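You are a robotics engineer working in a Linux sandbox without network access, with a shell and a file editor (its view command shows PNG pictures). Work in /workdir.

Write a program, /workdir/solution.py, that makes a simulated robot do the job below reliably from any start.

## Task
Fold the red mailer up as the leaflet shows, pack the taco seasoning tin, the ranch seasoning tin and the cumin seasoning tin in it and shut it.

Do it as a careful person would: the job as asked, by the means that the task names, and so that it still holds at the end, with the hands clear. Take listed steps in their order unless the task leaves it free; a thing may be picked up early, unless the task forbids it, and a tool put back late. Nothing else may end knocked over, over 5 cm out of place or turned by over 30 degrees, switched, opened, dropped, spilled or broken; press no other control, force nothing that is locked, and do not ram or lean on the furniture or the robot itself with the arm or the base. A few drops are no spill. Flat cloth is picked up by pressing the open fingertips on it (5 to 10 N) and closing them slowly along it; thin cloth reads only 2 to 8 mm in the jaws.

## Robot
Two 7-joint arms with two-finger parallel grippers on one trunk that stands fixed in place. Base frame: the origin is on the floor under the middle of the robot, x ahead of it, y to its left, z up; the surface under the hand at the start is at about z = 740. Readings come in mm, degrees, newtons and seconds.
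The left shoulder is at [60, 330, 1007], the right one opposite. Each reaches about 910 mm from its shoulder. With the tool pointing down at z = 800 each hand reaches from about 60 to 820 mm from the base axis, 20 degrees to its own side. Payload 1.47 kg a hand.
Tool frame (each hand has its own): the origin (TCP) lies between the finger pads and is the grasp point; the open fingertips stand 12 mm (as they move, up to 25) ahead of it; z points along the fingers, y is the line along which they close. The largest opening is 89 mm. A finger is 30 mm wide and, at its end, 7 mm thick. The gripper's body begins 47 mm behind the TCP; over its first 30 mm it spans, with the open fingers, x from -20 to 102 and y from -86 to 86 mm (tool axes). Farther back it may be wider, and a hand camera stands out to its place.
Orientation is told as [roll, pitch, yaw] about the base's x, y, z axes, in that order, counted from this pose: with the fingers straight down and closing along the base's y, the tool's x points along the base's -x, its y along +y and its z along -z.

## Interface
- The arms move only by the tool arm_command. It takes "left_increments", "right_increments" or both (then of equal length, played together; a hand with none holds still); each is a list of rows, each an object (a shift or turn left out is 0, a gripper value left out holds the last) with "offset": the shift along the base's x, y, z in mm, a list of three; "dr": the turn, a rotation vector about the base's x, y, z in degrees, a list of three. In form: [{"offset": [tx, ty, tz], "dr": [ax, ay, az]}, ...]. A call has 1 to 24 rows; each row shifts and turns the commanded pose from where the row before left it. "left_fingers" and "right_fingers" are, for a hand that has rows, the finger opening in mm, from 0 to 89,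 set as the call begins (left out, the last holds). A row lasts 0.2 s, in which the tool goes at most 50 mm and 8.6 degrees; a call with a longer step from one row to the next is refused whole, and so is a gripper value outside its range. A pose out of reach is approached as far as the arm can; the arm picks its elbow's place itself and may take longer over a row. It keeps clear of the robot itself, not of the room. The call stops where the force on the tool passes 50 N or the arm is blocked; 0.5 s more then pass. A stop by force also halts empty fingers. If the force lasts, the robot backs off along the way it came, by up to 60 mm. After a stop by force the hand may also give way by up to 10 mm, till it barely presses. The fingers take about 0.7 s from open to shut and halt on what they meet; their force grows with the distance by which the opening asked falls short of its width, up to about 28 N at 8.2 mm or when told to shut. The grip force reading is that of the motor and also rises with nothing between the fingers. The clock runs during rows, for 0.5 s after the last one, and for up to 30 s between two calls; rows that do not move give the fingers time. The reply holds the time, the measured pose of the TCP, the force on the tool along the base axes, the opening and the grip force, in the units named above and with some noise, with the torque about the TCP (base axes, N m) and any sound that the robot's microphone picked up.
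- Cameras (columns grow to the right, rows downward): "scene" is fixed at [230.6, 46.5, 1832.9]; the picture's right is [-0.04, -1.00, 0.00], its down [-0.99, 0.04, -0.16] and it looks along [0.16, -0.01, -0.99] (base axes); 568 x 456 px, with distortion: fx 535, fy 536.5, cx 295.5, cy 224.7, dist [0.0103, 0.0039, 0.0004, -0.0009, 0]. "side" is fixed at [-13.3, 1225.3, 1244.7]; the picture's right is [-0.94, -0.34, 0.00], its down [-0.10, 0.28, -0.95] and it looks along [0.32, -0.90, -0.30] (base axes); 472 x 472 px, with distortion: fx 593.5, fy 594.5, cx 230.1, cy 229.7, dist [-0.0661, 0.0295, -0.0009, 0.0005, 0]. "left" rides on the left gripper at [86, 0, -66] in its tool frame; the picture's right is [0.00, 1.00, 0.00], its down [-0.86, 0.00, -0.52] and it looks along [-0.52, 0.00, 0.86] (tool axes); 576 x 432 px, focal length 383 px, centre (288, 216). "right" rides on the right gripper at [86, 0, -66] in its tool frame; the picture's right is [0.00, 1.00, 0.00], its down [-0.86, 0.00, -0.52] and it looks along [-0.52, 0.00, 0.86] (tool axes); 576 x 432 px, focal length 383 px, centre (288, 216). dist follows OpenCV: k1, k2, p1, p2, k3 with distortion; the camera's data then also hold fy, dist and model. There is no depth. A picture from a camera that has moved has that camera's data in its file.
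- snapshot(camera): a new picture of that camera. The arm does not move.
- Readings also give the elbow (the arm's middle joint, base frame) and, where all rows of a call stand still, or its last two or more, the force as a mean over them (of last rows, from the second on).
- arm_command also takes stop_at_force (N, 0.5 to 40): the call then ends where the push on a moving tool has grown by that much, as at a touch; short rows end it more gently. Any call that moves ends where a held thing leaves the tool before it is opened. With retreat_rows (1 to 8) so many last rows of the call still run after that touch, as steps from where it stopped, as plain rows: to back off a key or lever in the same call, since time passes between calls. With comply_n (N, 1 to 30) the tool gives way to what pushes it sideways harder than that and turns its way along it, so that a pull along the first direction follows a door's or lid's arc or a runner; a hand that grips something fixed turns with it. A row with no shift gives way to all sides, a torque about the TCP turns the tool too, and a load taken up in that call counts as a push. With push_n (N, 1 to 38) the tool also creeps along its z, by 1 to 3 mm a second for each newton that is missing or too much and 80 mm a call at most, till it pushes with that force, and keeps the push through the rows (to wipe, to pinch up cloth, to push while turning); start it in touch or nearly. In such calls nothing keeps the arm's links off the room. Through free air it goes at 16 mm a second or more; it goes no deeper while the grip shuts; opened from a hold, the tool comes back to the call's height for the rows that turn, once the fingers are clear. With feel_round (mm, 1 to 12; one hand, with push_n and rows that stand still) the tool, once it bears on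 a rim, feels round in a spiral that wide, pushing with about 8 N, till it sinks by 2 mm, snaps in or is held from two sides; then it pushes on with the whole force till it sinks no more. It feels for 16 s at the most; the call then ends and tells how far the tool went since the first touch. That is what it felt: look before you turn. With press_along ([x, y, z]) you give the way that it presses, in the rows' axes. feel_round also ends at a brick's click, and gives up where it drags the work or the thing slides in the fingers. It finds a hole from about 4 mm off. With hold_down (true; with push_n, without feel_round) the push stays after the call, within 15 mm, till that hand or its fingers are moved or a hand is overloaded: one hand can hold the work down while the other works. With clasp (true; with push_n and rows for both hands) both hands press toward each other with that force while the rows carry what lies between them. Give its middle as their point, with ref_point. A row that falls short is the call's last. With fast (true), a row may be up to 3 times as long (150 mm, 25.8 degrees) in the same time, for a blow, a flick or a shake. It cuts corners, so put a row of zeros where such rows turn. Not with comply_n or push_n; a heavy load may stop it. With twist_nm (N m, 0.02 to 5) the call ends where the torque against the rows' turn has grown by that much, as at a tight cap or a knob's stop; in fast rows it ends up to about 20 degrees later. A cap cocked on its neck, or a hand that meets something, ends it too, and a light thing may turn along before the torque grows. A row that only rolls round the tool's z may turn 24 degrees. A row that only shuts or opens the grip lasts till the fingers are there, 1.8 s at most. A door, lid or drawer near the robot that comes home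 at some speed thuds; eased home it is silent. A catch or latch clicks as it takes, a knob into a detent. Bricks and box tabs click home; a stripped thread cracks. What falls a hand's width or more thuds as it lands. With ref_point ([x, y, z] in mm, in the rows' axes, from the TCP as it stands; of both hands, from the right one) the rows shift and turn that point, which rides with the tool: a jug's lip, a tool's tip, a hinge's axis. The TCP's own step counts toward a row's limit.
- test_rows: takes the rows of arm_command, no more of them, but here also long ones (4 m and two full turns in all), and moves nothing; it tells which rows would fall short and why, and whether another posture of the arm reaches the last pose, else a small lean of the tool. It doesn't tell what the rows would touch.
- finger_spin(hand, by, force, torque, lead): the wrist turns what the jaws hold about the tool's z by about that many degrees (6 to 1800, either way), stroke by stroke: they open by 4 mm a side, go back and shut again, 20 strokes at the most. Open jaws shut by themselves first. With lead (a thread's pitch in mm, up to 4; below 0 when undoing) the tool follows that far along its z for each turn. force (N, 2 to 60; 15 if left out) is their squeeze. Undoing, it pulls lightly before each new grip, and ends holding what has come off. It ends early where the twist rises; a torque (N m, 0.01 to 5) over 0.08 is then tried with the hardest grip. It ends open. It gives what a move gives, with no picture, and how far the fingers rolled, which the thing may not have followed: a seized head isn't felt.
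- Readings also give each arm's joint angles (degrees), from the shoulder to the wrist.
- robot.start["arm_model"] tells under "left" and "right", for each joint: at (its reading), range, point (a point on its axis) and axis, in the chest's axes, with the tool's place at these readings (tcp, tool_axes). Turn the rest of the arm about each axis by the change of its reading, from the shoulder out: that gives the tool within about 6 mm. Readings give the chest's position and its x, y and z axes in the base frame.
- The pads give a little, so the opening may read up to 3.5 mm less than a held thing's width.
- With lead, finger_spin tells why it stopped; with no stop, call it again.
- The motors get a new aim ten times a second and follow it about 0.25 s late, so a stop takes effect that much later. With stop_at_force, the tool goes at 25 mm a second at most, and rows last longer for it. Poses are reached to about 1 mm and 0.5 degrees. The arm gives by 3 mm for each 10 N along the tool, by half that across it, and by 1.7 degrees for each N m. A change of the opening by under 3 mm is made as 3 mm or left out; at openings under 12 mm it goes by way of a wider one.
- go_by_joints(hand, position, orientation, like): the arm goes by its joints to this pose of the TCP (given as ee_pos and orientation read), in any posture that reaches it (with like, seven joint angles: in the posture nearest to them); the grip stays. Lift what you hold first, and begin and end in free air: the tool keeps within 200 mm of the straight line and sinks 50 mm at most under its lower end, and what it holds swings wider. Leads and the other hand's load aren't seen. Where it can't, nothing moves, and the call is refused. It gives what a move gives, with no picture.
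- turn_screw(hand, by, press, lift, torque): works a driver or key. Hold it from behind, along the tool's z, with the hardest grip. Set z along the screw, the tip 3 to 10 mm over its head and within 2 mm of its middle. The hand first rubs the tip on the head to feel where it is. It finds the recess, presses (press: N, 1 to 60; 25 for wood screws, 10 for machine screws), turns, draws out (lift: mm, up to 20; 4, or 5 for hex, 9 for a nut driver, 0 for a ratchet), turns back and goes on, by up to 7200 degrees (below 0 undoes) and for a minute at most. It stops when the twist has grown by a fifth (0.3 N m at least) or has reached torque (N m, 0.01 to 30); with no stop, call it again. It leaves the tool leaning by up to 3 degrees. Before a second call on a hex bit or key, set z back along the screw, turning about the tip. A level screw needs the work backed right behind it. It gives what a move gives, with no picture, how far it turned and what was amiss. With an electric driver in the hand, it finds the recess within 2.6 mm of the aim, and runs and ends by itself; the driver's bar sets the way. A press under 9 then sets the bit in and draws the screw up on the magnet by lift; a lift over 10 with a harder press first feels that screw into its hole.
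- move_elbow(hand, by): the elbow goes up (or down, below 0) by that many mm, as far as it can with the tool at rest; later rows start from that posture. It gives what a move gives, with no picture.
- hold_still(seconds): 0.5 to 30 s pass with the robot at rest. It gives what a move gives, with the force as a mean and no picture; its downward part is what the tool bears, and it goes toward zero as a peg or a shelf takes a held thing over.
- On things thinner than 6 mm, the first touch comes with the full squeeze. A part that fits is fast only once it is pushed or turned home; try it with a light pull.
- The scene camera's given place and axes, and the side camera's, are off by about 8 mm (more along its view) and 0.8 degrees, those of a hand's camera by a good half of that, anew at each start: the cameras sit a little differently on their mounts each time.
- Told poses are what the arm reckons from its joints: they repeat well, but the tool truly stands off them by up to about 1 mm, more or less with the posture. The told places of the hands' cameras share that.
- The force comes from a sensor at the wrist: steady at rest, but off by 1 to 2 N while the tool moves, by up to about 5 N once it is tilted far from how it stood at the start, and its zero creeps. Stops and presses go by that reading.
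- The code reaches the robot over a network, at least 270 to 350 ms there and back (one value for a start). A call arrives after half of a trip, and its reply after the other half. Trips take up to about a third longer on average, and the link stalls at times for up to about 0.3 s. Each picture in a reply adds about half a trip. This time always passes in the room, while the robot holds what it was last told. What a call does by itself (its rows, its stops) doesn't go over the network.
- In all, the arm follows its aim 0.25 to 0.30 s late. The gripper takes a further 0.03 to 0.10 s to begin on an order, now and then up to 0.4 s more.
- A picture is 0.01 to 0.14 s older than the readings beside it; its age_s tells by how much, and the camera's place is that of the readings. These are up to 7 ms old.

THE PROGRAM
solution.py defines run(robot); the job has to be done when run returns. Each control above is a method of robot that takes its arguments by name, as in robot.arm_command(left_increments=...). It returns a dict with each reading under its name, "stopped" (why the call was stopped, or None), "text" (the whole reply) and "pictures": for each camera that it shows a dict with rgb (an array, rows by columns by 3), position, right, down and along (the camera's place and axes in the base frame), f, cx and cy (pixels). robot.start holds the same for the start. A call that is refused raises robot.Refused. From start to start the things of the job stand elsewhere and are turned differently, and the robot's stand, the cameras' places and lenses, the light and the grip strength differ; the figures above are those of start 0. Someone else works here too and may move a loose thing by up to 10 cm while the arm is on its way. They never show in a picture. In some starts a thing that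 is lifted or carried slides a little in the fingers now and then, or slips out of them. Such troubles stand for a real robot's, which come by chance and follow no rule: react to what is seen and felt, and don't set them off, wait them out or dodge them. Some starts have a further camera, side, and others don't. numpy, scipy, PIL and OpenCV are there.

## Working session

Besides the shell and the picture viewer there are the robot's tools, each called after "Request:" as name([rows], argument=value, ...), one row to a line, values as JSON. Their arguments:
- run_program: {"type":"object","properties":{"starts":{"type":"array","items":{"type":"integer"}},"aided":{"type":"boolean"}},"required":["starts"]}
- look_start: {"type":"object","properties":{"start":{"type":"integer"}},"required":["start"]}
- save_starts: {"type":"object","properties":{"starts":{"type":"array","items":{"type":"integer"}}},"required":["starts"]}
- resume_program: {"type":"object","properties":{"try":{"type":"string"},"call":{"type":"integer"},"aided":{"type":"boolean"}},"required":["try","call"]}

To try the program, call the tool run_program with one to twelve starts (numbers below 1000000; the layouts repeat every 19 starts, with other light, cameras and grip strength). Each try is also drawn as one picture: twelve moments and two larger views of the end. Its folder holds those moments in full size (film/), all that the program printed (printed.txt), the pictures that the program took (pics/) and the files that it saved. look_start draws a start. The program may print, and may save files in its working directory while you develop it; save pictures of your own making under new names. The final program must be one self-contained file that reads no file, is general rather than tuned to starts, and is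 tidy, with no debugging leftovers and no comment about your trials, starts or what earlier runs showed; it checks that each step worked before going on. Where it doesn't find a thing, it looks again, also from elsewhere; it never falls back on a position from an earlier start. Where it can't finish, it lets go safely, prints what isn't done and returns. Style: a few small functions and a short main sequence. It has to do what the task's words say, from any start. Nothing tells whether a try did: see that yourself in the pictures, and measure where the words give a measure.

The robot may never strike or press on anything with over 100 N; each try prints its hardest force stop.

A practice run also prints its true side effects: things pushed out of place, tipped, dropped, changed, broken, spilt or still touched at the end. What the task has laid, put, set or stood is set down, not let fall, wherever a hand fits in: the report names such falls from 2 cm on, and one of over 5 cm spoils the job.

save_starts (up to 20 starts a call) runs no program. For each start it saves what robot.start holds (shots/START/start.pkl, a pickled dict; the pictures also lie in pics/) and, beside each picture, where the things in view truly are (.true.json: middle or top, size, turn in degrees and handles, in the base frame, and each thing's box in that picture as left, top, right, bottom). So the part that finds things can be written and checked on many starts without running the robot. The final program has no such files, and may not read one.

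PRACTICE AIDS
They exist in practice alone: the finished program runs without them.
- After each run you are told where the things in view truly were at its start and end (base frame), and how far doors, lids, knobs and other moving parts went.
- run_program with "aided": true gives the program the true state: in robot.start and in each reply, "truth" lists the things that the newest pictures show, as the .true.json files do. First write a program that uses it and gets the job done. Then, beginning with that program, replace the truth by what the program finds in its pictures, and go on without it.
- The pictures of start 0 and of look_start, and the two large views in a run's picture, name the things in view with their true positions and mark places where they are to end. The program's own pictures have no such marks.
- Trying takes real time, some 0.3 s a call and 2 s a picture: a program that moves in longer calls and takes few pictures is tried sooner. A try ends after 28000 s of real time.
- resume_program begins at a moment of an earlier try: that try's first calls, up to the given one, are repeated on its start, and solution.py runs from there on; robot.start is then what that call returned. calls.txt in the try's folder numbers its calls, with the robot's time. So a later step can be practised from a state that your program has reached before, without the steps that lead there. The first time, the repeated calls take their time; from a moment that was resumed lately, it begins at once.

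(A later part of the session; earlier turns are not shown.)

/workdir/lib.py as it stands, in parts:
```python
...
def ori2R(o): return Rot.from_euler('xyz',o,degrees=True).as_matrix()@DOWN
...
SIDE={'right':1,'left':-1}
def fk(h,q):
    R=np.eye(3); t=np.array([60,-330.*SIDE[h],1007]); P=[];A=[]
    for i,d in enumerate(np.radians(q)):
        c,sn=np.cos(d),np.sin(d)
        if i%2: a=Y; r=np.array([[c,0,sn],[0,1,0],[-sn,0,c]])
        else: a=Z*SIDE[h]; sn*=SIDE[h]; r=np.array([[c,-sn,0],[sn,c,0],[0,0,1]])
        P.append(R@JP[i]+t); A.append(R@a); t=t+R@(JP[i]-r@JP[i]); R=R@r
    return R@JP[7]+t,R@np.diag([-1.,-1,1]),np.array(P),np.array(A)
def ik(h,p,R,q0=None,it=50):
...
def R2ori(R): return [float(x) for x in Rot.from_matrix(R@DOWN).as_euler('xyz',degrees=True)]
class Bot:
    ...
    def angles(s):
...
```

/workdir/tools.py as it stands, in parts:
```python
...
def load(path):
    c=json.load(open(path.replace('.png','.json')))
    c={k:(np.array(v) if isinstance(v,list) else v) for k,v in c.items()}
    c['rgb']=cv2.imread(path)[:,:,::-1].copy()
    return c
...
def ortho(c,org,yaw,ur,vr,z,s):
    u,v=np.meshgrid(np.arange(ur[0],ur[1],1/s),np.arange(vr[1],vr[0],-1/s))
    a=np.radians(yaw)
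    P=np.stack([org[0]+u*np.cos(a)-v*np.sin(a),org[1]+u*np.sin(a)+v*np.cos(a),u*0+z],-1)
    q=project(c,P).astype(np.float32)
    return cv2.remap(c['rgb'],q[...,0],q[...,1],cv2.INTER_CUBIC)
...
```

```bash
cd /workdir
cat > core.py <<'EOF'
import numpy as np
from scipy.spatial.transform import Rotation

LEFT, RIGHT = -1, 1
NAME = {LEFT: 'left', RIGHT: 'right'}
X, Y, Z = np.eye(3)
DOWN = np.diag([-1., 1, -1])
TABLE = 740.
STIFF = 2.          # N per mm by which a hand gives way


class Failed(Exception):
    pass


def vec(*a):
    return np.array(a, float)


def unit(v):
    return np.asarray(v, float) / np.linalg.norm(v)


def turn(axis, deg):
    return Rotation.from_rotvec(unit(axis) * deg, degrees=True).as_matrix()


def cs(deg):
    return np.cos(np.radians(deg)), np.sin(np.radians(deg))


def heading(v):
    return np.degrees(np.arctan2(v[1], v[0]))


def wrap(deg, low=-180):
    return (deg - low) % 360 + low


def steps(a, b, size):
    return np.linspace(a, b, 1 + max(1, int(np.ceil(abs(b - a) / size))))[1:]


def tilt(lean):
    return Rotation.from_rotvec([-lean[1], lean[0], 0], degrees=True).as_matrix()


def attitude(az, lean=(0, 0)):
    """Tool axes: fingers down, camera toward az, the hand's body leaning by lean."""
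    return tilt(lean) @ turn(Z, az - 180) @ DOWN


def tip_length(opening):
    return np.sqrt(55 ** 2 - (opening / 2 - 9) ** 2) - 30


class Frame:
    """A frame on the table. A pose in it is [x, y, z of the fingertips' middle, az, lean x, lean y]."""

    def __init__(self, x, y, yaw, side=RIGHT):
        self.origin, self.yaw, self.side = vec(x, y, TABLE), yaw, side
        self.axes = turn(Z, yaw) @ np.diag([side, 1, 1])

    def seen_from(self, side):
        return Frame(*self.origin[:2], self.yaw, side)

    def point(self, p):
        return self.origin + np.asarray(p, float) @ self.axes.T

    def local(self, p):
        return (np.asarray(p, float) - self.origin) @ self.axes

    def pose(self, q):
        az = self.yaw + (q[3] if self.side == RIGHT else 180 - q[3])
        return np.r_[self.point(q[:3]), az, self.axes[:2, :2] @ q[4:6]]


def pose(point, az=0, lean=(0, 0), spot=(0, 0, 0)):
    """The pose that puts a spot on the fingers (given in the upright hand, from the tips' middle) at point."""
    return np.r_[np.asarray(point, float) - tilt(lean) @ np.asarray(spot, float), az, lean]


class Hand:
    def __init__(self, bot, side):
        self.bot, self.side, self.name = bot, side, NAME[side]
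        self.shoulder = vec(60, -330 * side, 1007)
        self.opening = self.read('width')
        self.sync()

    def read(self, what):
        return np.array(self.bot.last[f'{self.name}_{what}'], float)

    def measured(self):
        R = Rotation.from_euler('xyz', self.read('orientation'), degrees=True).as_matrix() @ DOWN
        return self.read('ee_pos'), R

    def tip(self):
        p, R = self.measured()
        return p + R[:, 2] * tip_length(self.read('width'))

    def force(self):
        return self.read('wrist_force')

    def wound(self, q):
        """q with its az counted within the wrist's range, which ends where the camera faces the shoulder."""
        q = np.array(q, float)
        q[3] = wrap(q[3], heading(self.shoulder - q[:3]) % 360 - 360)
        return q

    def sync(self):
        self.sent = p, R = self.measured()
        up = -R[:, 2]
        lean = up[:2] / np.sinc(np.arccos(min(1, up[2])) / np.pi) * 180 / np.pi
        self.aim = self.wound(np.r_[p - up * tip_length(self.opening), heading(tilt(lean).T @ R[:, 0]), lean])

    def tcp(self, q):
        R = attitude(q[3], q[4:6])
        return q[:3] - R[:, 2] * tip_length(self.opening), R

    def row(self, q):
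        (p0, R0), (p1, R1) = self.sent, self.tcp(q)
        self.sent, self.aim = (p1, R1), q
        return {'offset': (p1 - p0).tolist(), 'dr': Rotation.from_matrix(R1 @ R0.T).as_rotvec(degrees=True).tolist()}

    def path(self, poses, mm, deg=8.):
        out, q0, (p0, _) = [], self.aim, self.sent
        for q1 in map(self.wound, poses):
            p1 = self.tcp(q1)[0]
            angle = np.hypot(abs(q1[3] - q0[3]) * 1.03, np.linalg.norm(q1[4:] - q0[4:])) + .25 * min(abs(q1[3] - q0[3]), np.linalg.norm(q1[4:] - q0[4:]))
            n = int(np.ceil(max(np.linalg.norm(p1 - p0) / mm, angle / deg, .5)))
            out += [q0 + (q1 - q0) * (k + 1) / n for k in range(n)]
            q0, p0 = q1, p1
        return out

    def go(self, *poses, mm=40, opening=None, rest=0, **options):
        self.bot.move({self: poses}, mm, {} if opening is None else {self: opening}, rest, **options)

    def shift(self, d, **options):
        self.go(self.aim + np.r_[d, 0, 0, 0], **options)

    def free(self, *poses, **options):
        """A move that ends in free air, where the aim can be checked against the reading."""
        self.go(*poses, rest=1, **options)
        self.settle()

    def settle(self):
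        goal = self.aim
        self.sync()
        if np.linalg.norm(self.aim[:3] - goal[:3]) > 25:
            raise Failed(f'the {self.name} hand did not get where it was sent')


class Bot:
    def __init__(self, robot):
        self.robot, self.last = robot, robot.start
        self.hands = {side: Hand(self, side) for side in (LEFT, RIGHT)}
        self.box = None

    def move(self, goals, mm=40, openings=(), rest=0, **options):
        for hand in openings:
            hand.opening = openings[hand]
        paths = {hand: hand.path(poses, mm) for hand, poses in goals.items()}
        n = max(map(len, paths.values())) + rest
        for first in range(0, n, 24):
            call = dict(options)
            for hand, path in paths.items():
                call[hand.name + '_increments'] = [hand.row(path[min(k, len(path) - 1)]) for k in range(first, min(n, first + 24))]
                if hand in openings:
                    call[hand.name + '_fingers'] = float(hand.opening)
            self.last = self.robot.arm_command(**call)
            self.note()
            if self.last['stopped']:
                for hand in paths:
                    hand.sync()
                break

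    def note(self):
        pass
EOF
cat > dbg.py <<'EOF'


# ---- debugging aids
import time
T0=time.time(); CALLS=[0]
SHORT={'back wall':'B','front wall':'F','lid':'Lid','tuck flap':'T','outer wall':'o','wall top':'t','inner wall':'i','back ear':'be','front ear':'fe','lid wing':'w'}
def _note(s):
    CALLS[0]+=1
    x=[l for l in s.last['text'].split('\n') if l and 'joints allow' not in l and not l.startswith(('t:','left_','right_','chest','truth'))]
    if x: print('   TEXT',' | '.join(x)[:230])
    s.tr={t['name']:t for t in s.last.get('truth',[])} or getattr(s,'tr',{})
Bot.note=_note
def truth(b):
    if not hasattr(b,'tr'): b.tr={t['name']:t for t in b.last.get('truth',[])}
    return b.tr
def snap(b,c='scene'):
    r=b.robot.snapshot(camera=c); CALLS[0]+=1
    if 'truth' in r: b.tr={t['name']:t for t in r['truth']}
    return r['pictures'][c]
def log(b,tag,*hands):
    f=lambda v:'('+','.join('%.1f'%x for x in v)+')'; o=[]; B=b.box
    for n,t in sorted(truth(b).items()):
        if 'now' in t and abs(t['now'])>1:
            n=n[11:]; p=''
            for k in('left ','right '):
                if n.startswith(k): p=k[0].upper(); n=n[len(k):]
            o.append(f"{p}{SHORT[n]}={t['now']:.0f}")
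    m=truth(b).get('red mailer')
    if m and B:
        d=B.local(m['centre'])-Z
        if abs(d).max()>1.5 or abs(wrap(m['yaw']-B.yaw))>.6 or m['tilt']: o.append('box%s/%.0f/t%s'%(np.round(d).astype(int),wrap(m['yaw']-B.yaw),m['tilt']))
    print(CALLS[0],'%.0fs'%b.last['t'],tag,*[f"{h.name[0].upper()}{f(B.local(h.tip()))}F{f(h.force()@B.axes)}" for h in hands],*o)
def true_box(b):
    m=truth(b)['red mailer']; b.box=Frame(*m['centre'][:2],m['yaw'])
def ang(b,n): return truth(b).get('red mailer '+n,{}).get('now')
EOF
cat > steps.py <<'EOF'


HINGE = 1.5
HALF_V, WALL = 61.5, 63.
PAD = 15.5          # half the width of a finger
WORK = Frame(410, 0, -90)


def park(hand):
    return np.r_[380, -330 * hand.side, TABLE + 260, -90 * hand.side, 0, 0]


def raised(q, dz):
    return q + vec(0, 0, dz, 0, 0, 0)


def at_height(q, z):
    return raised(q, max(0, TABLE + z - q[2]))


def travel(hand, q, z=120, opening=None, via=()):
    hand.free(at_height(hand.aim, z), *via, at_height(q, z), raised(q, 8), opening=opening)
    hand.free(q, mm=10)


def press(hand, newton, pull=(0, 0, 0), gap=5):
    """Bear on the card that lies gap below the fingertips."""
    zero, out = hand.force(), unit((hand.aim[:3] - hand.shoulder) * [1, 1, 0])
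    hand.shift(-Z * gap, mm=4)
    hand.shift(-(Z + .25 * out) * newton / STIFF * .8, mm=4, rest=1)
    log(hand.bot, 'press', hand)
    hand.shift((hand.force() - zero - Z * newton + pull) / STIFF * [.7, .7, 1], mm=4, rest=1)
    log(hand.bot, 'press', hand)


def let_up(hand, height=30):
    hand.go(np.r_[hand.tip() + Z * 3, hand.aim[3:]], mm=6)
    hand.free(raised(hand.aim, height))


def drag(bot, goal):
    hand, box = bot.hands[LEFT], bot.box
    travel(hand, box.pose(pose((0, 0, 8), 150)), opening=80)
    press(hand, 14)
    hand.go(hand.aim + goal.pose(pose((0, 0, 8), 150)) - box.pose(pose((0, 0, 8), 150)), mm=20, rest=1)
    let_up(hand)


def peel(hand, f, edge, push, az, hinge, axis, newton, angles, end_newton):
    """Lift a flat panel by friction: push a finger's narrow side on its edge and take that along the hinge's arc."""
    edge, push = np.asarray(edge, float), unit(push)
    zero, n = hand.force(), f.axes @ push
    hand.shift(-Z * 5, mm=3, rest=1)
    log(hand.bot, 'touch', hand)
    ahead = 6 + newton / STIFF
    for _ in range(3):
        hand.shift(n * ahead + Z * ((hand.force() - zero)[2] - 1) / STIFF, mm=4, rest=2)
        log(hand.bot, 'push', hand)
        ahead = (newton + (hand.force() - zero) @ n) / STIFF * 1.2
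        if ahead < .6 and (hand.force() - zero)[2] < 4:
            break
    start, radius = hand.aim, np.linalg.norm(np.cross(axis, edge - hinge))

    def place(a):
        return f.axes @ turn(axis, a) @ (edge - hinge + push * np.interp(a, [15, angles[-1]], [newton, end_newton]) / STIFF * 1.2)
    for a0, a1 in zip([0] + angles, angles):
        size = np.degrees((2.5 if a0 == 0 else 8) / radius)
        hand.go(*[start + np.r_[place(a) - place(0), 0, 0, 0] for a in steps(a0, a1, size)])
        log(hand.bot, f'lift{a1}', hand)
    return start, place


def start_walls(bot, nf=17, nb=4.5):
    f, holder, hand = bot.box, bot.hands[LEFT], bot.hands[RIGHT]
    travel(holder, f.pose(pose((25, -3, 8), 180, (-20, 0), (-PAD, 0, 0))), opening=70, z=60)
    press(holder, 33, -f.axes @ Y * 5)
    true_box(bot); f = bot.box
    travel(hand, f.pose(pose((25, -130.5, 4), 270, spot=(0, PAD, 0))), opening=0)
    peel(hand, f, (25, -124.5, HINGE), Y, 270, vec(0, -HALF_V, HINGE), -X, nf, [8, 20, 48], 6)
    hand.shift(f.axes @ vec(0, -30, 0), mm=12)
    log(bot, 'front', hand, holder)
    true_box(bot); f = bot.box
    travel(hand, f.pose(pose((97, 262, 4), 180, spot=(-PAD, 0, 0))), z=90,
           via=[f.pose(pose((190, -120, 90), 270)), f.pose(pose((220, 100, 90), 200))])
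    start, place = peel(hand, f, (91, 262, HINGE), -X, 180, vec(0, HALF_V, HINGE), X, nb, [5, 20, 40, 58], nb)
    hand.go(*[start + np.r_[place(a) - place(0), 0, 0, 0] for a in steps(58, 30, 5)])
    hand.shift(f.axes @ vec(70, 0, 0), mm=20)
    snap(bot); log(bot, 'back', hand, holder)


def wall_pose(f, hinge, out, radius, angle, az, lean=(0, 0), half=9, overlap=14):
    """The fingers on the underside of a panel that turns about hinge and lies flat toward out."""
    c, s = cs(angle)
    along, under = out * c + Z * s, out * s - Z * c
    if angle < 90:
        return f.pose(pose(hinge + along * radius + under * HINGE, az, lean, -out * half + Z * overlap))
    return f.pose(pose(hinge + along * (radius - overlap) + under * HINGE, az, lean, -out * min(half, 7)))


def overfold_back(bot, most=162):
    f, hand = bot.box, bot.hands[RIGHT]
    hinge = vec(115, HALF_V, HINGE)
    hand.free(at_height(hand.aim, 170), f.pose(pose((170, 250, 170), 0)), wall_pose(f, hinge, Y, 188, 22, 0, half=12) + vec(0, 0, 70, 0, 0, 0), wall_pose(f, hinge, Y, 188, 22, 0, half=12))
    log(bot, 'behind', hand)
    for a0, a1 in ((22, 60), (60, 100), (100, 140)):
        hand.go(*[wall_pose(f, hinge, Y, 178, a, 0, half=12, overlap=np.interp(a, [22, 60], [26, 16])) for a in steps(a0, a1, 6)])
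        log(bot, f'back{a1}', hand)
    hand.go(*[wall_pose(f, vec(u, HALF_V, HINGE), Y, r, a, 0) for u, r, a in ((80, 150, 146), (70, 100, 149), (70, 64, 150), (70, 64, most))], mm=15, rest=1)
    snap(bot); log(bot, 'back max', hand)
    hand.go(*[wall_pose(f, vec(70, HALF_V, HINGE), Y, 64, a, 0) for a in steps(most, 140, 8)], mm=15)
    hand.go(*[wall_pose(f, vec(u, HALF_V, HINGE), Y, r, a, 0) for u, r, a in ((80, 150, 140), (115, 178, 138))], *[wall_pose(f, hinge, Y, 178, a, 0, half=12) for a in steps(138, 66, 6)], mm=20)
    hand.free(f.pose(pose((260, 140, 160), 0)), f.pose(pose((260, -120, 120), 0)))
    log(bot, 'back set', hand)


def overfold_front(bot, most=168):
    f, hand = bot.box, bot.hands[RIGHT]
    hinge = vec(-30, -HALF_V, HINGE)
    hand.free(f.pose(pose((-30, -140, 100), 0)), f.pose(pose((-30, -140, 3), 0)))
    for a0, a1 in ((15, 50), (50, 100), (100, most)):
        hand.go(*[wall_pose(f, hinge, -Y, WALL, a, 0, half=12, overlap=np.interp(a, [15, 50], [16, 12])) for a in steps(a0, a1, 8)], mm=15, rest=a1 == most)
        log(bot, f'front{a1}', hand)
    hand.go(*[wall_pose(f, hinge, -Y, WALL, a, 0, half=12, overlap=12) for a in steps(most, 72, 12)], mm=20)
    hand.free(raised(hand.aim, 50))
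    log(bot, 'front set', hand)


def ear_pose(f, end, angle, lean):
    """end: -1 for the front ear, 1 for the back one."""
    c, s = cs(angle)
    along, behind = vec(c, -end * s, 0), vec(s, end * c, 0)
    spot = -np.clip(behind * 3, -1, 1) * [PAD, 10, 0]
    return f.pose(pose(vec(100, end * HALF_V, 34) + along * 42 + behind * HINGE, 0, lean, spot))


def fold_ears(bot, side, most=135):
    f, hand = bot.box.seen_from(side), bot.hands[side]
    front = lambda a: ear_pose(f, -1, a, (0, 0))
    hand.free(at_height(hand.aim, 100), raised(front(-22), 66), front(-22), opening=0)
    for a0, a1 in ((-22, 70), (70, most), (most, 55)):
        hand.go(*map(front, steps(a0, a1, 12)), mm=15)
        log(bot, f'front ear {a1}', hand)
    back = lambda a: ear_pose(f, 1, a, (np.interp(a, [30, 90], [35, 15]), np.interp(a, [10, 70], [0, -28])))
    out = np.r_[f.axes @ vec(50, 0, 0), 0, 0, 0]
    hand.free(f.pose(pose((200, 0, 40), 0, (35, 0))), back(-22) + out, back(-22))
    log(bot, 'behind ear', hand)
    for a0, a1 in ((-22, 70), (70, most), (most, 55)):
        hand.go(*map(back, steps(a0, a1, 12)), mm=15)
        log(bot, f'back ear {a1}', hand)
    hand.free(f.pose(pose((200, 0, 90), 0)))
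    snap(bot); log(bot, 'ears', hand)


def run(robot):
    bot = Bot(robot)
    left, right = bot.hands[LEFT], bot.hands[RIGHT]
    true_box(bot); x = int(bot.box.origin[0])
    bot.move({h: [at_height(h.aim, 260), park(h)] for h in (left, right)}, rest=1)
    left.settle(); right.settle()
    drag(bot, WORK)
    snap(bot); log(bot, 'dragged'); true_box(bot); print(bot.box.origin, bot.box.yaw)
    start_walls(bot, *{448: (18, 4.5), 385: (15, 3.5)}.get(x, (17, 5.5)))
    if ang(bot, 'back wall') < 15 or ang(bot, 'front wall') < 8:
        return
    let_up(left); true_box(bot)
    travel(left, bot.box.pose(pose((-213, 0, 8), 180)), opening=80, z=60)
    press(left, 28); true_box(bot)
    overfold_back(bot, {448: 162, 385: 156}.get(x, 168))
    overfold_front(bot)
    fold_ears(bot, RIGHT)
EOF
cat > mk.sh <<'EOF'
#!/bin/bash
cd /workdir; cat core.py dbg.py steps.py "$@" > solution.py; python3 -m py_compile solution.py
EOF
chmod +x mk.sh; ./mk.sh
cat > fake.py <<'EOF'
"""kinematic dry run: checks row limits, reach and joint limits"""
import pickle,sys,json,numpy as np
from scipy.spatial.transform import Rotation as Rot
import lib
class Refused(Exception): pass
class Fake:
    Refused=Refused
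    def __init__(s,n,box=None):
        s.start=pickle.load(open(f'shots/{n}/start.pkl','rb')); s.st=dict(s.start); s.t=0; s.n=0
        s.st['truth']=json.load(open(f'shots/{n}/pics/000_scene.true.json'))['things']
        for t in s.st['truth']:
            if 'now' in t: t['now']=0.
        s.st['truth']+=[{'name':'red mailer back wall','now':30},{'name':'red mailer front wall','now':30}]
        if box: s.st['truth'][0].update(centre=[*box[:2],741],yaw=box[2])
        s.start=dict(s.st); s.q={h:np.array(s.st[h+'_joint angles']) for h in('left','right')}; s.mind=1e9
    def arm_command(s,**k):
        s.n+=1; txt=[]; n=max(len(k.get(h+'_increments',[])) for h in s.q); assert 1<=n<=24
        dmin=1e9
        for i in range(n):
            for h in s.q:
                if h+'_increments' not in k: continue
                r=k[h+'_increments'][i]
                assert np.linalg.norm(r['offset'])<=50 and np.linalg.norm(r['dr'])<=8.6,(s.n,r)
                p=np.array(s.st[h+'_ee_pos'])+r['offset']; R=Rot.from_rotvec(r['dr'],degrees=True).as_matrix()@lib.ori2R(s.st[h+'_orientation'])
                s.st[h+'_ee_pos']=p; s.st[h+'_orientation']=lib.R2ori(R)
                s.q[h],e=lib.ik(h,p,R,s.q[h],12)
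                if e>3 and not txt: txt.append(f'{h} short {e:.0f} row {i} {p.round()} {s.q[h].round()}')
            P={h:lib.fk(h,s.q[h])[2] for h in s.q}
            seg=lambda P:np.vstack([np.linspace(P[3],P[4],8),np.linspace(P[4],P[6],4)])
            dmin=min(dmin,np.linalg.norm(seg(P['left'])[:,None]-seg(P['right'])[None],axis=2).min())
        if dmin<190: txt.append(f'arms {dmin:.0f}')
        for h in s.q:
            if h+'_fingers' in k: s.st[h+'_width']=k[h+'_fingers']
            s.st[h+'_joint angles']=list(s.q[h])
        s.t+=n*.2+.9; s.st.update(t=s.t,text='\n'.join(txt),stopped=None); return dict(s.st)
    def snapshot(s,camera): s.t+=.5; return dict(s.st,pictures={camera:s.start['pictures'].get(camera)})
    def hold_still(s,seconds): s.t+=seconds; return dict(s.st)
if __name__=='__main__':
    import solution
    solution.log=lambda b,tag,*h: print(tag,'%.0f'%b.last['t'],end='; ')
    solution.press=lambda h,*a,**k: h.shift(-solution.Z*5)
    solution.run(Fake(int(sys.argv[1]),(410,0,-90)))
EOF
python3 fake.py 14
```

```text
dragged 19; [410.   0. 740.] -90
   TEXT arms 99
   TEXT arms 123
   TEXT arms 124
touch 37;    TEXT arms 115
push 39;    TEXT arms 108
push 41;    TEXT arms 102
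push 43;    TEXT arms 98
lift8 45;    TEXT arms 92
lift20 46;    TEXT arms 78
lift48 48;    TEXT arms 84
front 49;    TEXT arms 89
touch 59; push 61; push 62; push 64; lift5 66; lift20 68; lift40 71; lift58 74; back 77; behind 94; back60 96; back100 98; back140 101; back max 104; back set 115; front50 120; front100 122;    TEXT arms 185
front168 125;    TEXT arms 187
front set 129; front ear 70 134; front ear 135 136; front ear 55 139; behind ear 142; back ear 70 144; back ear 135 146; back ear 55 149; ears 151; 
```

```bash
cd /workdir; sed -i "s|        if dmin<190: txt.append(f'arms {dmin:.0f}')|        if dmin<150: txt.append(f'arms {dmin:.0f} '+' '.join(str(P[h][[3,4,6]].round().astype(int).tolist()) for h in P))|" fake.py; python3 fake.py 14 | head -8 | cut -c1-250; cat runs/020_start11/calls.txt | head -12 | cut -c1-200
```

```text
dragged 19; [410.   0. 740.] -90
   TEXT arms 99 [[153, 203, 1259], [331, 48, 999], [407, 18, 906]] [[83, -261, 1296], [215, -83, 1023], [264, -25, 926]]
   TEXT arms 123 [[153, 203, 1259], [331, 48, 999], [407, 18, 906]] [[80, -250, 1293], [213, -81, 1015], [264, -25, 918]]
   TEXT arms 124 [[153, 203, 1259], [331, 48, 999], [407, 18, 906]] [[78, -243, 1291], [211, -79, 1010], [264, -25, 913]]
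touch 37;    TEXT arms 115 [[153, 203, 1259], [331, 48, 999], [407, 18, 906]] [[79, -234, 1288], [222, -76, 1010], [279, -25, 913]]
push 39;    TEXT arms 108 [[153, 203, 1259], [331, 48, 999], [407, 18, 906]] [[80, -228, 1286], [230, -73, 1009], [289, -25, 912]]
push 41;    TEXT arms 102 [[153, 203, 1259], [331, 48, 999], [407, 18, 906]] [[81, -222, 1284], [238, -70, 1009], [299, -25, 912]]
push 43;    TEXT arms 98 [[153, 203, 1259], [331, 48, 999], [407, 18, 906]] [[82, -231, 1287], [240, -73, 1016], [299, -25, 919]]
1 2.2 s go_by_joints
2 7.9 s go_by_joints
3 14.4 s arm_command
4 17.0 s arm_command
5 19.1 s arm_command
6 21.8 s arm_command
7 23.8 s arm_command
8 25.4 s arm_command
9 26.4 s arm_command
10 28.7 s arm_command
11 30.5 s arm_command
12 32.3 s arm_command
```

```bash
cd /workdir; python3 - <<'EOF'
import re
s=open('steps.py').read()
s=s.replace("travel(holder, f.pose(pose((25, -3, 8), 180, (-20, 0), (-PAD, 0, 0))), opening=70, z=60)","out = vec(*cs(158), 0)\n    travel(holder, f.pose(pose((15, 2, 8), 158, out[:2] * 24, out * PAD)), opening=70, z=60)")
s=s.replace("(25, -130.5, 4)","(40, -130.5, 4)").replace("(25, -124.5, HINGE)","(40, -124.5, HINGE)")
open('steps.py','w').write(s)
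EOF
./mk.sh; python3 fake.py 14 | head -12 | cut -c1-250
```

```text
dragged 19; [410.   0. 740.] -90
touch 37; push 39; push 41;    TEXT arms 145 [[169, 208, 1256], [373, 68, 1006], [432, 35, 903]] [[82, -231, 1287], [238, -85, 1009], [299, -40, 912]]
push 43;    TEXT arms 143 [[169, 208, 1256], [373, 68, 1006], [432, 35, 903]] [[83, -241, 1290], [240, -88, 1016], [299, -40, 919]]
lift8 44;    TEXT arms 140 [[169, 208, 1256], [373, 68, 1006], [432, 35, 903]] [[86, -255, 1294], [245, -91, 1027], [301, -40, 930]]
lift20 46;    TEXT arms 127 [[169, 208, 1256], [373, 68, 1006], [432, 35, 903]] [[93, -282, 1299], [260, -96, 1053], [312, -40, 956]]
lift48 47;    TEXT arms 134 [[169, 208, 1256], [373, 68, 1006], [432, 35, 903]] [[95, -305, 1301], [239, -103, 1053], [282, -40, 956]]
front 49;    TEXT arms 141 [[169, 208, 1256], [373, 68, 1006], [432, 35, 903]] [[262, -145, 1124], [596, -108, 1023], [672, -112, 926]]
touch 57; push 59; push 61; push 62; lift5 65; lift20 67; lift40 70; lift58 72; back 76; behind 92; back60 94; back100 97; back140 99; back max 103; back set 113; front50 118; front100 121; front168 124; front set 128; front ear 70 133; front ear 135
```

Request:
run_program(starts=[11,14,1], aided=true)

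```text
start 11: the program ran to its end; ended at 85 s after 41 calls; force stops 1, the hardest at 50 N; side effects: kit box is still touched; picture: runs/021_start11/film.png
truly, at the start (base frame, mm): red mailer middle [448.0, 17.0, 741.0], turned -97.0 degrees; taco seasoning tin middle [744.0, 251.0, 757.0], turned -36.0 degrees; red mailer inside top [452.0, 16.0, 743.0], turned -97.0 degrees; ranch seasoning tin middle [614.0, 229.0, 757.0], turned -119.0 degrees; cumin seasoning tin middle [521.0, -308.0, 757.0], turned 75.0 degrees; red mailer right wall top middle [427.0, -152.0, 741.0], turned to 0.0 degrees (shut 90.0, open 0.0); red mailer right inner wall middle [423.0, -186.0, 741.0], turned to 0.0 degrees (shut 90.0, open 0.0); red mailer right outer wall middle [431.0, -117.0, 741.0], turned to 0.0 degrees (shut 90.0, open 0.0); red mailer right back ear middle [523.0, -121.0, 741.0], turned to 0.0 degrees (shut 90.0, open 0.0); red mailer right front ear middle [341.0, -99.0, 741.0], turned to -0.0 degrees (shut 90.0, open 0.0); red mailer right lid wing middle [618.0, -120.0, 741.0], turned to 0.0 degrees (shut 90.0, open 0.0); red mailer back wall middle [540.0, 6.0, 741.0], turned to -0.0 degrees (shut 90.0, open 0.0); red mailer front wall middle [355.0, 28.0, 741.0], turned to 0.0 degrees (shut 90.0, open 0.0); red mailer lid middle [631.0, -5.0, 741.0], turned to -0.0 degrees (shut 90.0, open 0.0); red mailer left outer wall middle [464.0, 151.0, 741.0], turned to 0.0 degrees (shut 90.0, open 0.0); red mailer left back ear middle [554.0, 132.0, 741.0], turned to 0.0 degrees (shut 90.0, open 0.0)
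truly, at the end (base frame, mm): red mailer middle [438.0, 0.0, 741.0], turned -92.0 degrees; taco seasoning tin middle [744.0, 251.0, 757.0], turned -36.0 degrees; red mailer inside top [442.0, 0.0, 743.0], turned -92.0 degrees; ranch seasoning tin middle [614.0, 229.0, 757.0], turned -119.0 degrees; cumin seasoning tin middle [521.0, -308.0, 757.0], turned 75.0 degrees; red mailer front wall middle [345.0, 4.0, 742.0], turned to 1.0 degrees (shut 90.0, open 0.0); red mailer back wall middle [531.0, -4.0, 741.0], turned to -0.0 degrees (shut 90.0, open 0.0); red mailer right outer wall middle [432.0, -135.0, 741.0], turned to 0.0 degrees (shut 90.0, open 0.0); red mailer right front ear middle [341.0, -124.0, 742.0], turned to 0.2 degrees (shut 90.0, open 0.0); red mailer right lid wing middle [618.0, -123.0, 742.0], turned to 0.1 degrees (shut 90.0, open 0.0); red mailer right wall top middle [431.0, -170.0, 742.0], turned to -0.0 degrees (shut 90.0, open 0.0); red mailer right back ear middle [524.0, -131.0, 742.0], turned to 0.3 degrees (shut 90.0, open 0.0); red mailer left outer wall middle [444.0, 135.0, 742.0], turned to 0.0 degrees (shut 90.0, open 0.0); red mailer left front ear middle [352.0, 131.0, 742.0], turned to 0.0 degrees (shut 90.0, open 0.0); red mailer left back ear middle [535.0, 123.0, 742.0], turned to 0.3 degrees (shut 90.0, open 0.0); red mailer right inner wall middle [429.0, -204.0, 742.0], turned to 0.0 degrees (shut 90.0, open 0.0)
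truly, parts that move: red mailer right wall top turns from 90 (shut) to 0 (open) degrees: 0 at the start, 0 to 0 on the way, -0 at the end; red mailer right inner wall turns from 90 (shut) to 0 (open) degrees: 0 at the start, 0 to 0 on the way, 0 at the end; red mailer right outer wall turns from 90 (shut) to 0 (open) degrees: 0 at the start, 0 to 0.4 on the way, 0 at the end; red mailer right back ear turns from 90 (shut) to 0 (open) degrees: 0 at the start, 0 to 0.3 on the way, 0.3 at the end; red mailer right front ear turns from 90 (shut) to 0 (open) degrees: -0 at the start, -0 to 0.2 on the way, 0.2 at the end; red mailer right lid wing turns from 90 (shut) to 0 (open) degrees: 0 at the start, 0 to 0.1 on the way, 0.1 at the end; red mailer back wall turns from 90 (shut) to 0 (open) degrees: -0 at the start, -0 to -0 on the way, -0 at the end; red mailer front wall turns from 90 (shut) to 0 (open) degrees: 0 at the start, 0 to 1.1 on the way, 1 at the end
3.1)F(-1.1,-1.8,5.5)
7 19s press L(0.5,1.0,2.5)F(-2.8,-2.5,17.9)
   TEXT stopped in row 2 (left hand): the held thing left the tool; the commanded pose is now the measured one
11 23s dragged box[ 17 -24   1]/2/t0
[422.   3. 740.] -95.0
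15 30s press L(27.6,-2.8,8.5)F(-0.6,-3.1,24.2)
16 32s press L(27.3,-3.3,8.2)F(-2.4,-3.8,32.0)
20 44s touch R(40.4,-146.6,0.0)F(2.0,-0.8,3.6)
   TEXT stops so far: 1, the hardest at 50 N | stopped in row 5 (left hand): the force on the tool passed its limit at 50 N (the readings are from after the stop); the commanded pose is now the measured one
21 46s push R(39.7,-137.8,0.6)F(0.1,0.3,-0.1) box[1 2 0]/1/t0
   TEXT stops so far: 1, the hardest at 50 N
22 48s push R(39.7,-130.4,0.2)F(1.0,-4.7,4.3) box[2 8 0]/1/t0
   TEXT stops so far: 1, the hardest at 50 N
23 49s push R(40.1,-121.3,1.1)F(0.9,-3.1,1.1) box[ 2 16  0]/2/t0
   TEXT stops so far: 1, the hardest at 50 N
24 51s lift8 R(39.3,-119.4,7.9)F(0.3,0.2,0.1) F=1 box[ 3 17  0]/2/t0
   TEXT stops so far: 1, the hardest at 50 N
25 52s lift20 R(39.5,-117.8,19.4)F(0.1,0.2,0.2) F=1 box[ 3 17  0]/2/t0
   TEXT stops so far: 1, the hardest at 50 N
26 54s lift48 R(39.5,-107.4,45.1)F(0.3,0.3,-0.4) F=1 box[ 3 17  0]/2/t0
   TEXT stops so far: 1, the hardest at 50 N
27 55s front R(39.7,-137.6,45.5)F(0.1,0.2,0.1) L(28.0,-1.9,8.8)F(-0.4,0.9,4.6) F=1 box[ 3 17  0]/2/t0
   TEXT stops so far: 1, the hardest at 50 N
   TEXT stops so far: 1, the hardest at 50 N
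   TEXT stops so far: 1, the hardest at 50 N
   TEXT stops so far: 1, the hardest at 50 N
31 66s touch R(112.3,262.0,0.2)F(0.2,-0.7,2.1)
   TEXT stops so far: 1, the hardest at 50 N
32 68s push R(104.3,262.4,0.3)F(1.2,-0.1,2.5)
   TEXT stops so far: 1, the hardest at 50 N
33 70s push R(101.8,262.3,0.3)F(-0.2,0.2,0.3)
   TEXT stops so far: 1, the hardest at 50 N
34 71s push R(99.7,262.0,0.4)F(1.4,1.0,0.5)
   TEXT stops so far: 1, the hardest at 50 N
35 73s lift5 R(99.6,261.9,17.8)F(0.1,0.3,-0.3) box[-1 -1  0]/1/t0
   TEXT stops so far: 1, the hardest at 50 N
36 76s lift20 R(99.4,249.4,68.7)F(0.1,-0.1,-0.2) box[-1 -1  0]/1/t0
   TEXT stops so far: 1, the hardest at 50 N
37 78s lift40 R(99.5,215.2,128.6)F(-0.0,0.3,-0.3) box[-1 -1  0]/1/t0
   TEXT stops so far: 1, the hardest at 50 N
38 81s lift58 R(99.3,168.1,170.7)F(-0.1,0.2,-0.1) box[-1 -1  0]/1/t0
   TEXT stops so far: 1, the hardest at 50 N
   TEXT stops so far: 1, the hardest at 50 N
41 84s back R(169.0,235.7,100.7)F(-0.1,-0.0,-0.2) L(24.8,-21.1,8.8)F(-0.7,-0.2,5.6) box[-1 -1  0]/1/t0

start 14: the program ran to its end; ended at 84 s after 40 calls; force stops 1, the hardest at 50 N; side effects: kit box is still touched; picture: runs/021_start14/film.png
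truly, at the start (base frame, mm): red mailer middle [385.0, 10.0, 741.0], turned -88.0 degrees; taco seasoning tin middle [709.0, 197.0, 757.0], turned -174.0 degrees; red mailer inside top [389.0, 11.0, 743.0], turned -88.0 degrees; ranch seasoning tin middle [582.0, 234.0, 757.0], turned 3.0 degrees; cumin seasoning tin middle [635.0, -228.0, 757.0], turned 145.0 degrees; red mailer left inner wall middle [377.0, 214.0, 741.0], turned to 0.0 degrees (shut 90.0, open 0.0); red mailer left wall top middle [378.0, 180.0, 741.0], turned to 0.0 degrees (shut 90.0, open 0.0); red mailer left back ear middle [472.0, 141.0, 741.0], turned to 0.0 degrees (shut 90.0, open 0.0); red mailer left outer wall middle [380.0, 145.0, 741.0], turned to 0.0 degrees (shut 90.0, open 0.0); red mailer right wall top middle [392.0, -159.0, 741.0], turned to 0.0 degrees (shut 90.0, open 0.0); red mailer left lid wing middle [566.0, 133.0, 741.0], turned to 0.0 degrees (shut 90.0, open 0.0); red mailer right outer wall middle [391.0, -124.0, 741.0], turned to 0.0 degrees (shut 90.0, open 0.0); red mailer right back ear middle [482.0, -113.0, 741.0], turned to 0.0 degrees (shut 90.0, open 0.0); red mailer right inner wall middle [394.0, -194.0, 741.0], turned to 0.0 degrees (shut 90.0, open 0.0); red mailer left front ear middle [288.0, 134.0, 741.0], turned to -0.0 degrees (shut 90.0, open 0.0); red mailer right front ear middle [299.0, -121.0, 741.0], turned to -0.0 degrees (shut 90.0, open 0.0)
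truly, at the end (base frame, mm): red mailer middle [408.0, 6.0, 741.0], turned -87.0 degrees; taco seasoning tin middle [709.0, 197.0, 757.0], turned -174.0 degrees; red mailer inside top [412.0, 6.0, 743.0], turned -87.0 degrees; ranch seasoning tin middle [582.0, 234.0, 757.0], turned 3.0 degrees; cumin seasoning tin middle [635.0, -228.0, 757.0], turned 145.0 degrees; red mailer front wall middle [316.0, 0.0, 742.0], turned to 0.7 degrees (shut 90.0, open 0.0); red mailer back wall middle [501.0, 11.0, 741.0], turned to 0.0 degrees (shut 90.0, open 0.0); red mailer right outer wall middle [417.0, -129.0, 742.0], turned to 0.0 degrees (shut 90.0, open 0.0); red mailer right front ear middle [325.0, -127.0, 742.0], turned to 0.2 degrees (shut 90.0, open 0.0); red mailer right lid wing middle [600.0, -98.0, 742.0], turned to 0.0 degrees (shut 90.0, open 0.0); red mailer right back ear middle [508.0, -116.0, 742.0], turned to 0.3 degrees (shut 90.0, open 0.0); red mailer right wall top middle [419.0, -164.0, 742.0], turned to -0.0 degrees (shut 90.0, open 0.0); red mailer left outer wall middle [400.0, 141.0, 742.0], turned to 0.1 degrees (shut 90.0, open 0.0); red mailer left front ear middle [309.0, 127.0, 742.0], turned to 0.5 degrees (shut 90.0, open 0.0); red mailer left back ear middle [492.0, 138.0, 742.0], turned to 0.0 degrees (shut 90.0, open 0.0); red mailer right inner wall middle [421.0, -198.0, 742.0], turned to -0.0 degrees (shut 90.0, open 0.0)
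truly, parts that move: red mailer left inner wall turns from 90 (shut) to 0 (open) degrees: 0 at the start, 0 to 0 on the way, 0 at the end; red mailer left wall top turns from 90 (shut) to 0 (open) degrees: 0 at the start, 0 to 0 on the way, -0 at the end; red mailer left back ear turns from 90 (shut) to 0 (open) degrees: 0 at the start, 0 to 0 on the way, 0 at the end; red mailer left outer wall turns from 90 (shut) to 0 (open) degrees: 0 at the start, 0 to 0.3 on the way, 0.1 at the end; red mailer right wall top turns from 90 (shut) to 0 (open) degrees: 0 at the start, 0 to 0 on the way, -0 at the end; red mailer left lid wing turns from 90 (shut) to 0 (open) degrees: 0 at the start, 0 to 0 on the way, 0 at the end; red mailer right outer wall turns from 90 (shut) to 0 (open) degrees: 0 at the start, 0 to 0.2 on the way, 0 at the end; red mailer right back ear turns from 90 (shut) to 0 (open) degrees: 0 at the start, 0 to 0.3 on the way, 0.3 at the end
6 17s press L(-0.0,0.7,2.4)F(-0.6,-1.5,8.9)
7 19s press L(0.0,0.7,2.2)F(-1.9,-1.8,14.3)
   TEXT stopped in row 2 (left hand): the held thing left the tool; the commanded pose is now the measured one
11 23s dragged box[ 4 13  0]/0/t0
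[398.   6. 740.] -88.0
15 30s press L(28.5,-3.3,8.0)F(0.5,-3.4,19.9)
16 32s press L(28.5,-3.6,7.8)F(-2.8,-4.1,31.2)
20 45s touch R(39.9,-145.2,-1.0)F(0.0,0.2,0.1)
   TEXT stops so far: 1, the hardest at 50 N | stopped in row 5 (left hand): the force on the tool passed its limit at 50 N (the readings are from after the stop); the commanded pose is now the measured one
21 47s push R(40.5,-138.8,-2.0)F(-0.1,0.0,-0.2) box[1 4 0]/0/t0
   TEXT stops so far: 1, the hardest at 50 N
22 49s push R(40.0,-134.7,-3.2)F(0.1,-11.2,2.9) box[1 5 0]/0/t0
   TEXT stops so far: 1, the hardest at 50 N
23 50s push R(40.1,-134.7,-3.2)F(-1.3,-14.9,0.1) box[1 5 0]/0/t0
   TEXT stops so far: 1, the hardest at 50 N
24 52s lift8 R(39.9,-126.3,5.3)F(0.0,0.1,0.0) box[ 0 11  0]/1/t0
   TEXT stops so far: 1, the hardest at 50 N
25 53s lift20 R(40.7,-125.1,16.1)F(0.4,0.1,-0.1) box[ 0 11  0]/1/t0
   TEXT stops so far: 1, the hardest at 50 N
26 55s lift48 R(40.9,-112.7,41.7)F(-0.1,-0.1,-0.1) box[ 0 11  0]/1/t0
   TEXT stops so far: 1, the hardest at 50 N
27 56s front R(40.5,-142.9,41.7)F(0.0,0.0,0.2) L(29.4,-1.6,8.3)F(-0.8,0.2,5.0) box[ 0 11  0]/1/t0
   TEXT stops so far: 1, the hardest at 50 N
   TEXT stops so far: 1, the hardest at 50 N
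   TEXT stops so far: 1, the hardest at 50 N
30 65s touch R(112.2,262.6,-0.7)F(-0.1,-0.2,0.0)
   TEXT stops so far: 1, the hardest at 50 N
31 66s push R(104.4,262.5,-0.8)F(0.0,0.0,-0.1)
   TEXT stops so far: 1, the hardest at 50 N
32 68s push R(102.4,262.5,-1.8)F(0.1,0.4,-0.2)
   TEXT stops so far: 1, the hardest at 50 N
33 69s push R(101.0,262.3,-1.6)F(1.1,0.4,-0.1)
   TEXT stops so far: 1, the hardest at 50 N
34 72s lift5 R(100.3,261.9,15.5)F(-0.1,-0.1,-0.1)
   TEXT stops so far: 1, the hardest at 50 N
35 74s lift20 R(100.3,249.7,66.8)F(0.2,-0.0,0.0)
   TEXT stops so far: 1, the hardest at 50 N
36 77s lift40 R(100.4,215.0,126.9)F(-0.3,0.1,0.2)
   TEXT stops so far: 1, the hardest at 50 N
37 79s lift58 R(100.8,168.5,168.4)F(0.1,0.4,0.1)
   TEXT stops so far: 1, the hardest at 50 N
   TEXT stops so far: 1, the hardest at 50 N
40 83s back R(170.4,235.3,98.6)F(-0.0,-0.3,-0.1) L(28.9,-13.5,8.3)F(-0.8,-0.2,5.4)

start 1: the program ran to its end; ended at 81 s after 40 calls; force stops 1, the hardest at 50 N; side effects: kit box is still touched; picture: runs/021_start1/film.png
truly, at the start (base frame, mm): red mailer middle [394.0, 101.0, 741.0], turned -98.0 degrees; taco seasoning tin middle [573.0, 354.0, 757.0], turned 45.0 degrees; red mailer inside top [398.0, 100.0, 743.0], turned -98.0 degrees; ranch seasoning tin middle [733.0, 273.0, 757.0], turned 158.0 degrees; cumin seasoning tin middle [562.0, -131.0, 757.0], turned 103.0 degrees; red mailer right back ear middle [466.0, -39.0, 741.0], turned to 0.0 degrees (shut 90.0, open 0.0); red mailer right outer wall middle [374.0, -33.0, 741.0], turned to 0.0 degrees (shut 90.0, open 0.0); red mailer right wall top middle [369.0, -67.0, 741.0], turned to 0.0 degrees (shut 90.0, open 0.0); red mailer right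 lid wing middle [560.0, -41.0, 741.0], turned to 0.0 degrees (shut 90.0, open 0.0); red mailer right inner wall middle [364.0, -101.0, 741.0], turned to 0.0 degrees (shut 90.0, open 0.0); red mailer back wall middle [486.0, 87.0, 741.0], turned to -0.0 degrees (shut 90.0, open 0.0); red mailer lid middle [576.0, 74.0, 741.0], turned to -0.0 degrees (shut 90.0, open 0.0); red mailer right front ear middle [284.0, -12.0, 741.0], turned to -0.0 degrees (shut 90.0, open 0.0); red mailer left inner wall middle [424.0, 303.0, 741.0], turned to 0.0 degrees (shut 90.0, open 0.0); red mailer left wall top middle [419.0, 269.0, 741.0], turned to 0.0 degrees (shut 90.0, open 0.0); red mailer front wall middle [302.0, 114.0, 741.0], turned to 0.0 degrees (shut 90.0, open 0.0)
truly, at the end (base frame, mm): red mailer middle [410.0, 65.0, 741.0], turned -93.0 degrees; taco seasoning tin middle [573.0, 354.0, 757.0], turned 45.0 degrees; red mailer inside top [414.0, 65.0, 743.0], turned -93.0 degrees; ranch seasoning tin middle [733.0, 273.0, 757.0], turned 158.0 degrees; cumin seasoning tin middle [562.0, -131.0, 757.0], turned 103.0 degrees; red mailer front wall middle [317.0, 71.0, 742.0], turned to 1.2 degrees (shut 90.0, open 0.0); red mailer back wall middle [503.0, 60.0, 741.0], turned to -0.0 degrees (shut 90.0, open 0.0); red mailer right outer wall middle [402.0, -69.0, 742.0], turned to 0.0 degrees (shut 90.0, open 0.0); red mailer right front ear middle [311.0, -57.0, 742.0], turned to 0.3 degrees (shut 90.0, open 0.0); red mailer right lid wing middle [588.0, -61.0, 742.0], turned to 0.2 degrees (shut 90.0, open 0.0); red mailer right back ear middle [494.0, -67.0, 742.0], turned to 0.4 degrees (shut 90.0, open 0.0); red mailer right wall top middle [400.0, -104.0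, 742.0], turned to -0.1 degrees (shut 90.0, open 0.0); red mailer left outer wall middle [418.0, 200.0, 742.0], turned to 0.1 degrees (shut 90.0, open 0.0); red mailer left front ear middle [326.0, 198.0, 742.0], turned to 0.0 degrees (shut 90.0, open 0.0); red mailer left back ear middle [509.0, 187.0, 742.0], turned to 0.3 degrees (shut 90.0, open 0.0); red mailer right inner wall middle [398.0, -139.0, 742.0], turned to -0.0 degrees (shut 90.0, open 0.0)
truly, parts that move: red mailer right back ear turns from 90 (shut) to 0 (open) degrees: 0 at the start, 0 to 0.4 on the way, 0.4 at the end; red mailer right outer wall turns from 90 (shut) to 0 (open) degrees: 0 at the start, 0 to 0.2 on the way, 0 at the end; red mailer right wall top turns from 90 (shut) to 0 (open) degrees: 0 at the start, -0.1 to 0 on the way, -0.1 at the end; red mailer right lid wing turns from 90 (shut) to 0 (open) degrees: 0 at the start, 0 to 0.2 on the way, 0.2 at the end; red mailer right inner wall turns from 90 (shut) to 0 (open) degrees: 0 at the start, 0 to 0 on the way, -0 at the end; red mailer back wall turns from 90 (shut) to 0 (open) degrees: -0 at the start, -0 to -0 on the way, -0 at the end; red mailer lid turns from 90 (shut) to 0 (open) degrees: -0 at the start, -0 to 0.2 on the way, 0.2 at the end; red mailer right front ear turns from 90 (shut) to 0 (open) degrees: -0 at the start, -0 to 0.3 on the way, 0.3 at the end
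6 17s press L(0.0,0.0,2.4)F(-0.2,-1.7,13.8)
7 18s press L(-0.0,-0.1,2.4)F(-0.3,-1.5,13.3)
   TEXT stopped in row 4 (left hand): the held thing left the tool; the commanded pose is now the measured one
11 22s dragged box[33  8  0]/2/t0
[397.  67. 740.] -96.0
15 29s press L(28.1,-2.9,7.9)F(-1.3,-3.5,27.3)
16 30s press L(28.0,-3.6,7.8)F(-0.7,-2.4,33.1)
20 43s touch R(39.8,-145.4,0.1)F(0.5,0.7,2.3)
21 45s push R(40.2,-138.6,0.1)F(0.6,-12.7,4.4)
   TEXT stops so far: 1, the hardest at 50 N | stopped in row 3 (left hand): the force on the tool passed its limit at 50 N (the readings are from after the stop); the commanded pose is now the measured one
22 46s push R(41.0,-134.9,0.3)F(0.2,0.2,0.8) box[-1  5  0]/1/t0
   TEXT stops so far: 1, the hardest at 50 N
23 48s push R(41.3,-125.6,0.2)F(1.8,-3.7,1.7) box[ 1 13  0]/2/t0
   TEXT stops so far: 1, the hardest at 50 N
24 50s lift8 R(40.5,-123.0,7.2)F(0.1,0.1,-0.3) F=1 box[ 1 14  0]/2/t0
   TEXT stops so far: 1, the hardest at 50 N
25 51s lift20 R(41.0,-122.0,17.9)F(-0.4,0.3,-0.3) F=1 box[ 1 14  0]/2/t0
   TEXT stops so far: 1, the hardest at 50 N
26 52s lift48 R(40.5,-111.7,44.4)F(0.2,-0.4,-0.2) F=1 box[ 1 14  0]/2/t0
   TEXT stops so far: 1, the hardest at 50 N
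27 54s front R(40.6,-140.8,44.1)F(0.1,-0.2,0.2) L(28.1,-0.1,8.2)F(0.1,0.9,3.9) F=1 box[ 1 14  0]/2/t0
   TEXT stops so far: 1, the hardest at 50 N
   TEXT stops so far: 1, the hardest at 50 N
   TEXT stops so far: 1, the hardest at 50 N
30 62s touch R(112.1,262.0,0.2)F(0.3,0.5,0.8) F=1
   TEXT stops so far: 1, the hardest at 50 N
31 64s push R(104.1,262.2,0.3)F(1.8,-0.3,3.1) F=1
   TEXT stops so far: 1, the hardest at 50 N
32 66s push R(101.6,262.3,0.3)F(2.1,0.9,0.1) F=1
   TEXT stops so far: 1, the hardest at 50 N
33 67s push R(99.0,262.1,0.4)F(1.9,0.4,0.3) F=1 box[ 0 -1  0]/1/t0
   TEXT stops so far: 1, the hardest at 50 N
34 69s lift5 R(98.7,261.7,18.1)F(0.2,-0.1,0.3) F=1 box[ 0 -1  0]/1/t0
   TEXT stops so far: 1, the hardest at 50 N
35 72s lift20 R(98.8,249.8,68.4)F(0.1,0.2,-0.1) F=1 box[ 0 -1  0]/1/t0
   TEXT stops so far: 1, the hardest at 50 N
36 74s lift40 R(99.1,214.7,129.0)F(0.4,0.0,0.3) F=1 box[ 0 -1  0]/1/t0
   TEXT stops so far: 1, the hardest at 50 N
37 77s lift58 R(99.0,168.1,169.9)F(0.3,-0.2,0.4) F=1 box[ 0 -1  0]/1/t0
   TEXT stops so far: 1, the hardest at 50 N
   TEXT stops so far: 1, the hardest at 50 N
40 81s back R(168.9,235.6,100.0)F(-0.2,0.4,-0.2) L(27.5,-15.8,8.1)F(-0.8,-0.3,6.5) F=1 box[ 0 -1  0]/1/t0
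```

```bash
cd /workdir
cat > t1.py <<'EOF'
from tools import *
half=[(0,-124.5),(100,-124.5),(132,-122),(158,-107),(158,-62),(173,-60),(235,-58.5),(235,58.5),(173,60),(158,62),(158,107),(132,122),(96,125),(110,135),(130,155),(147,182),(147,224),(92,243),(91,304),(0,304)]
out=np.array(half+[(-u,v) for u,v in half[::-1]])
ims=[]
S=.33
for s in range(19):
    c=load(f'shots/{s}/pics/000_scene.png')
    im=ortho(c,(0,0),-90,(-560,560),(120,1080),740,S)[:,:,::-1].copy()
    P=np.c_[(out[:,0]+560)*S,(1080-(out[:,1]+440))*S].astype(np.int32)
    cv2.polylines(im,[P],True,(0,255,255),1); cv2.putText(im,str(s),(4,16),0,.6,(255,0,0),2)
    ims.append(im)
ims.append(ims[0]*0)
cv2.imwrite('v/a.png',np.vstack([np.hstack(ims[k:k+5]) for k in range(0,20,5)]))
EOF
python3 t1.py
```

```text
(no output)
```

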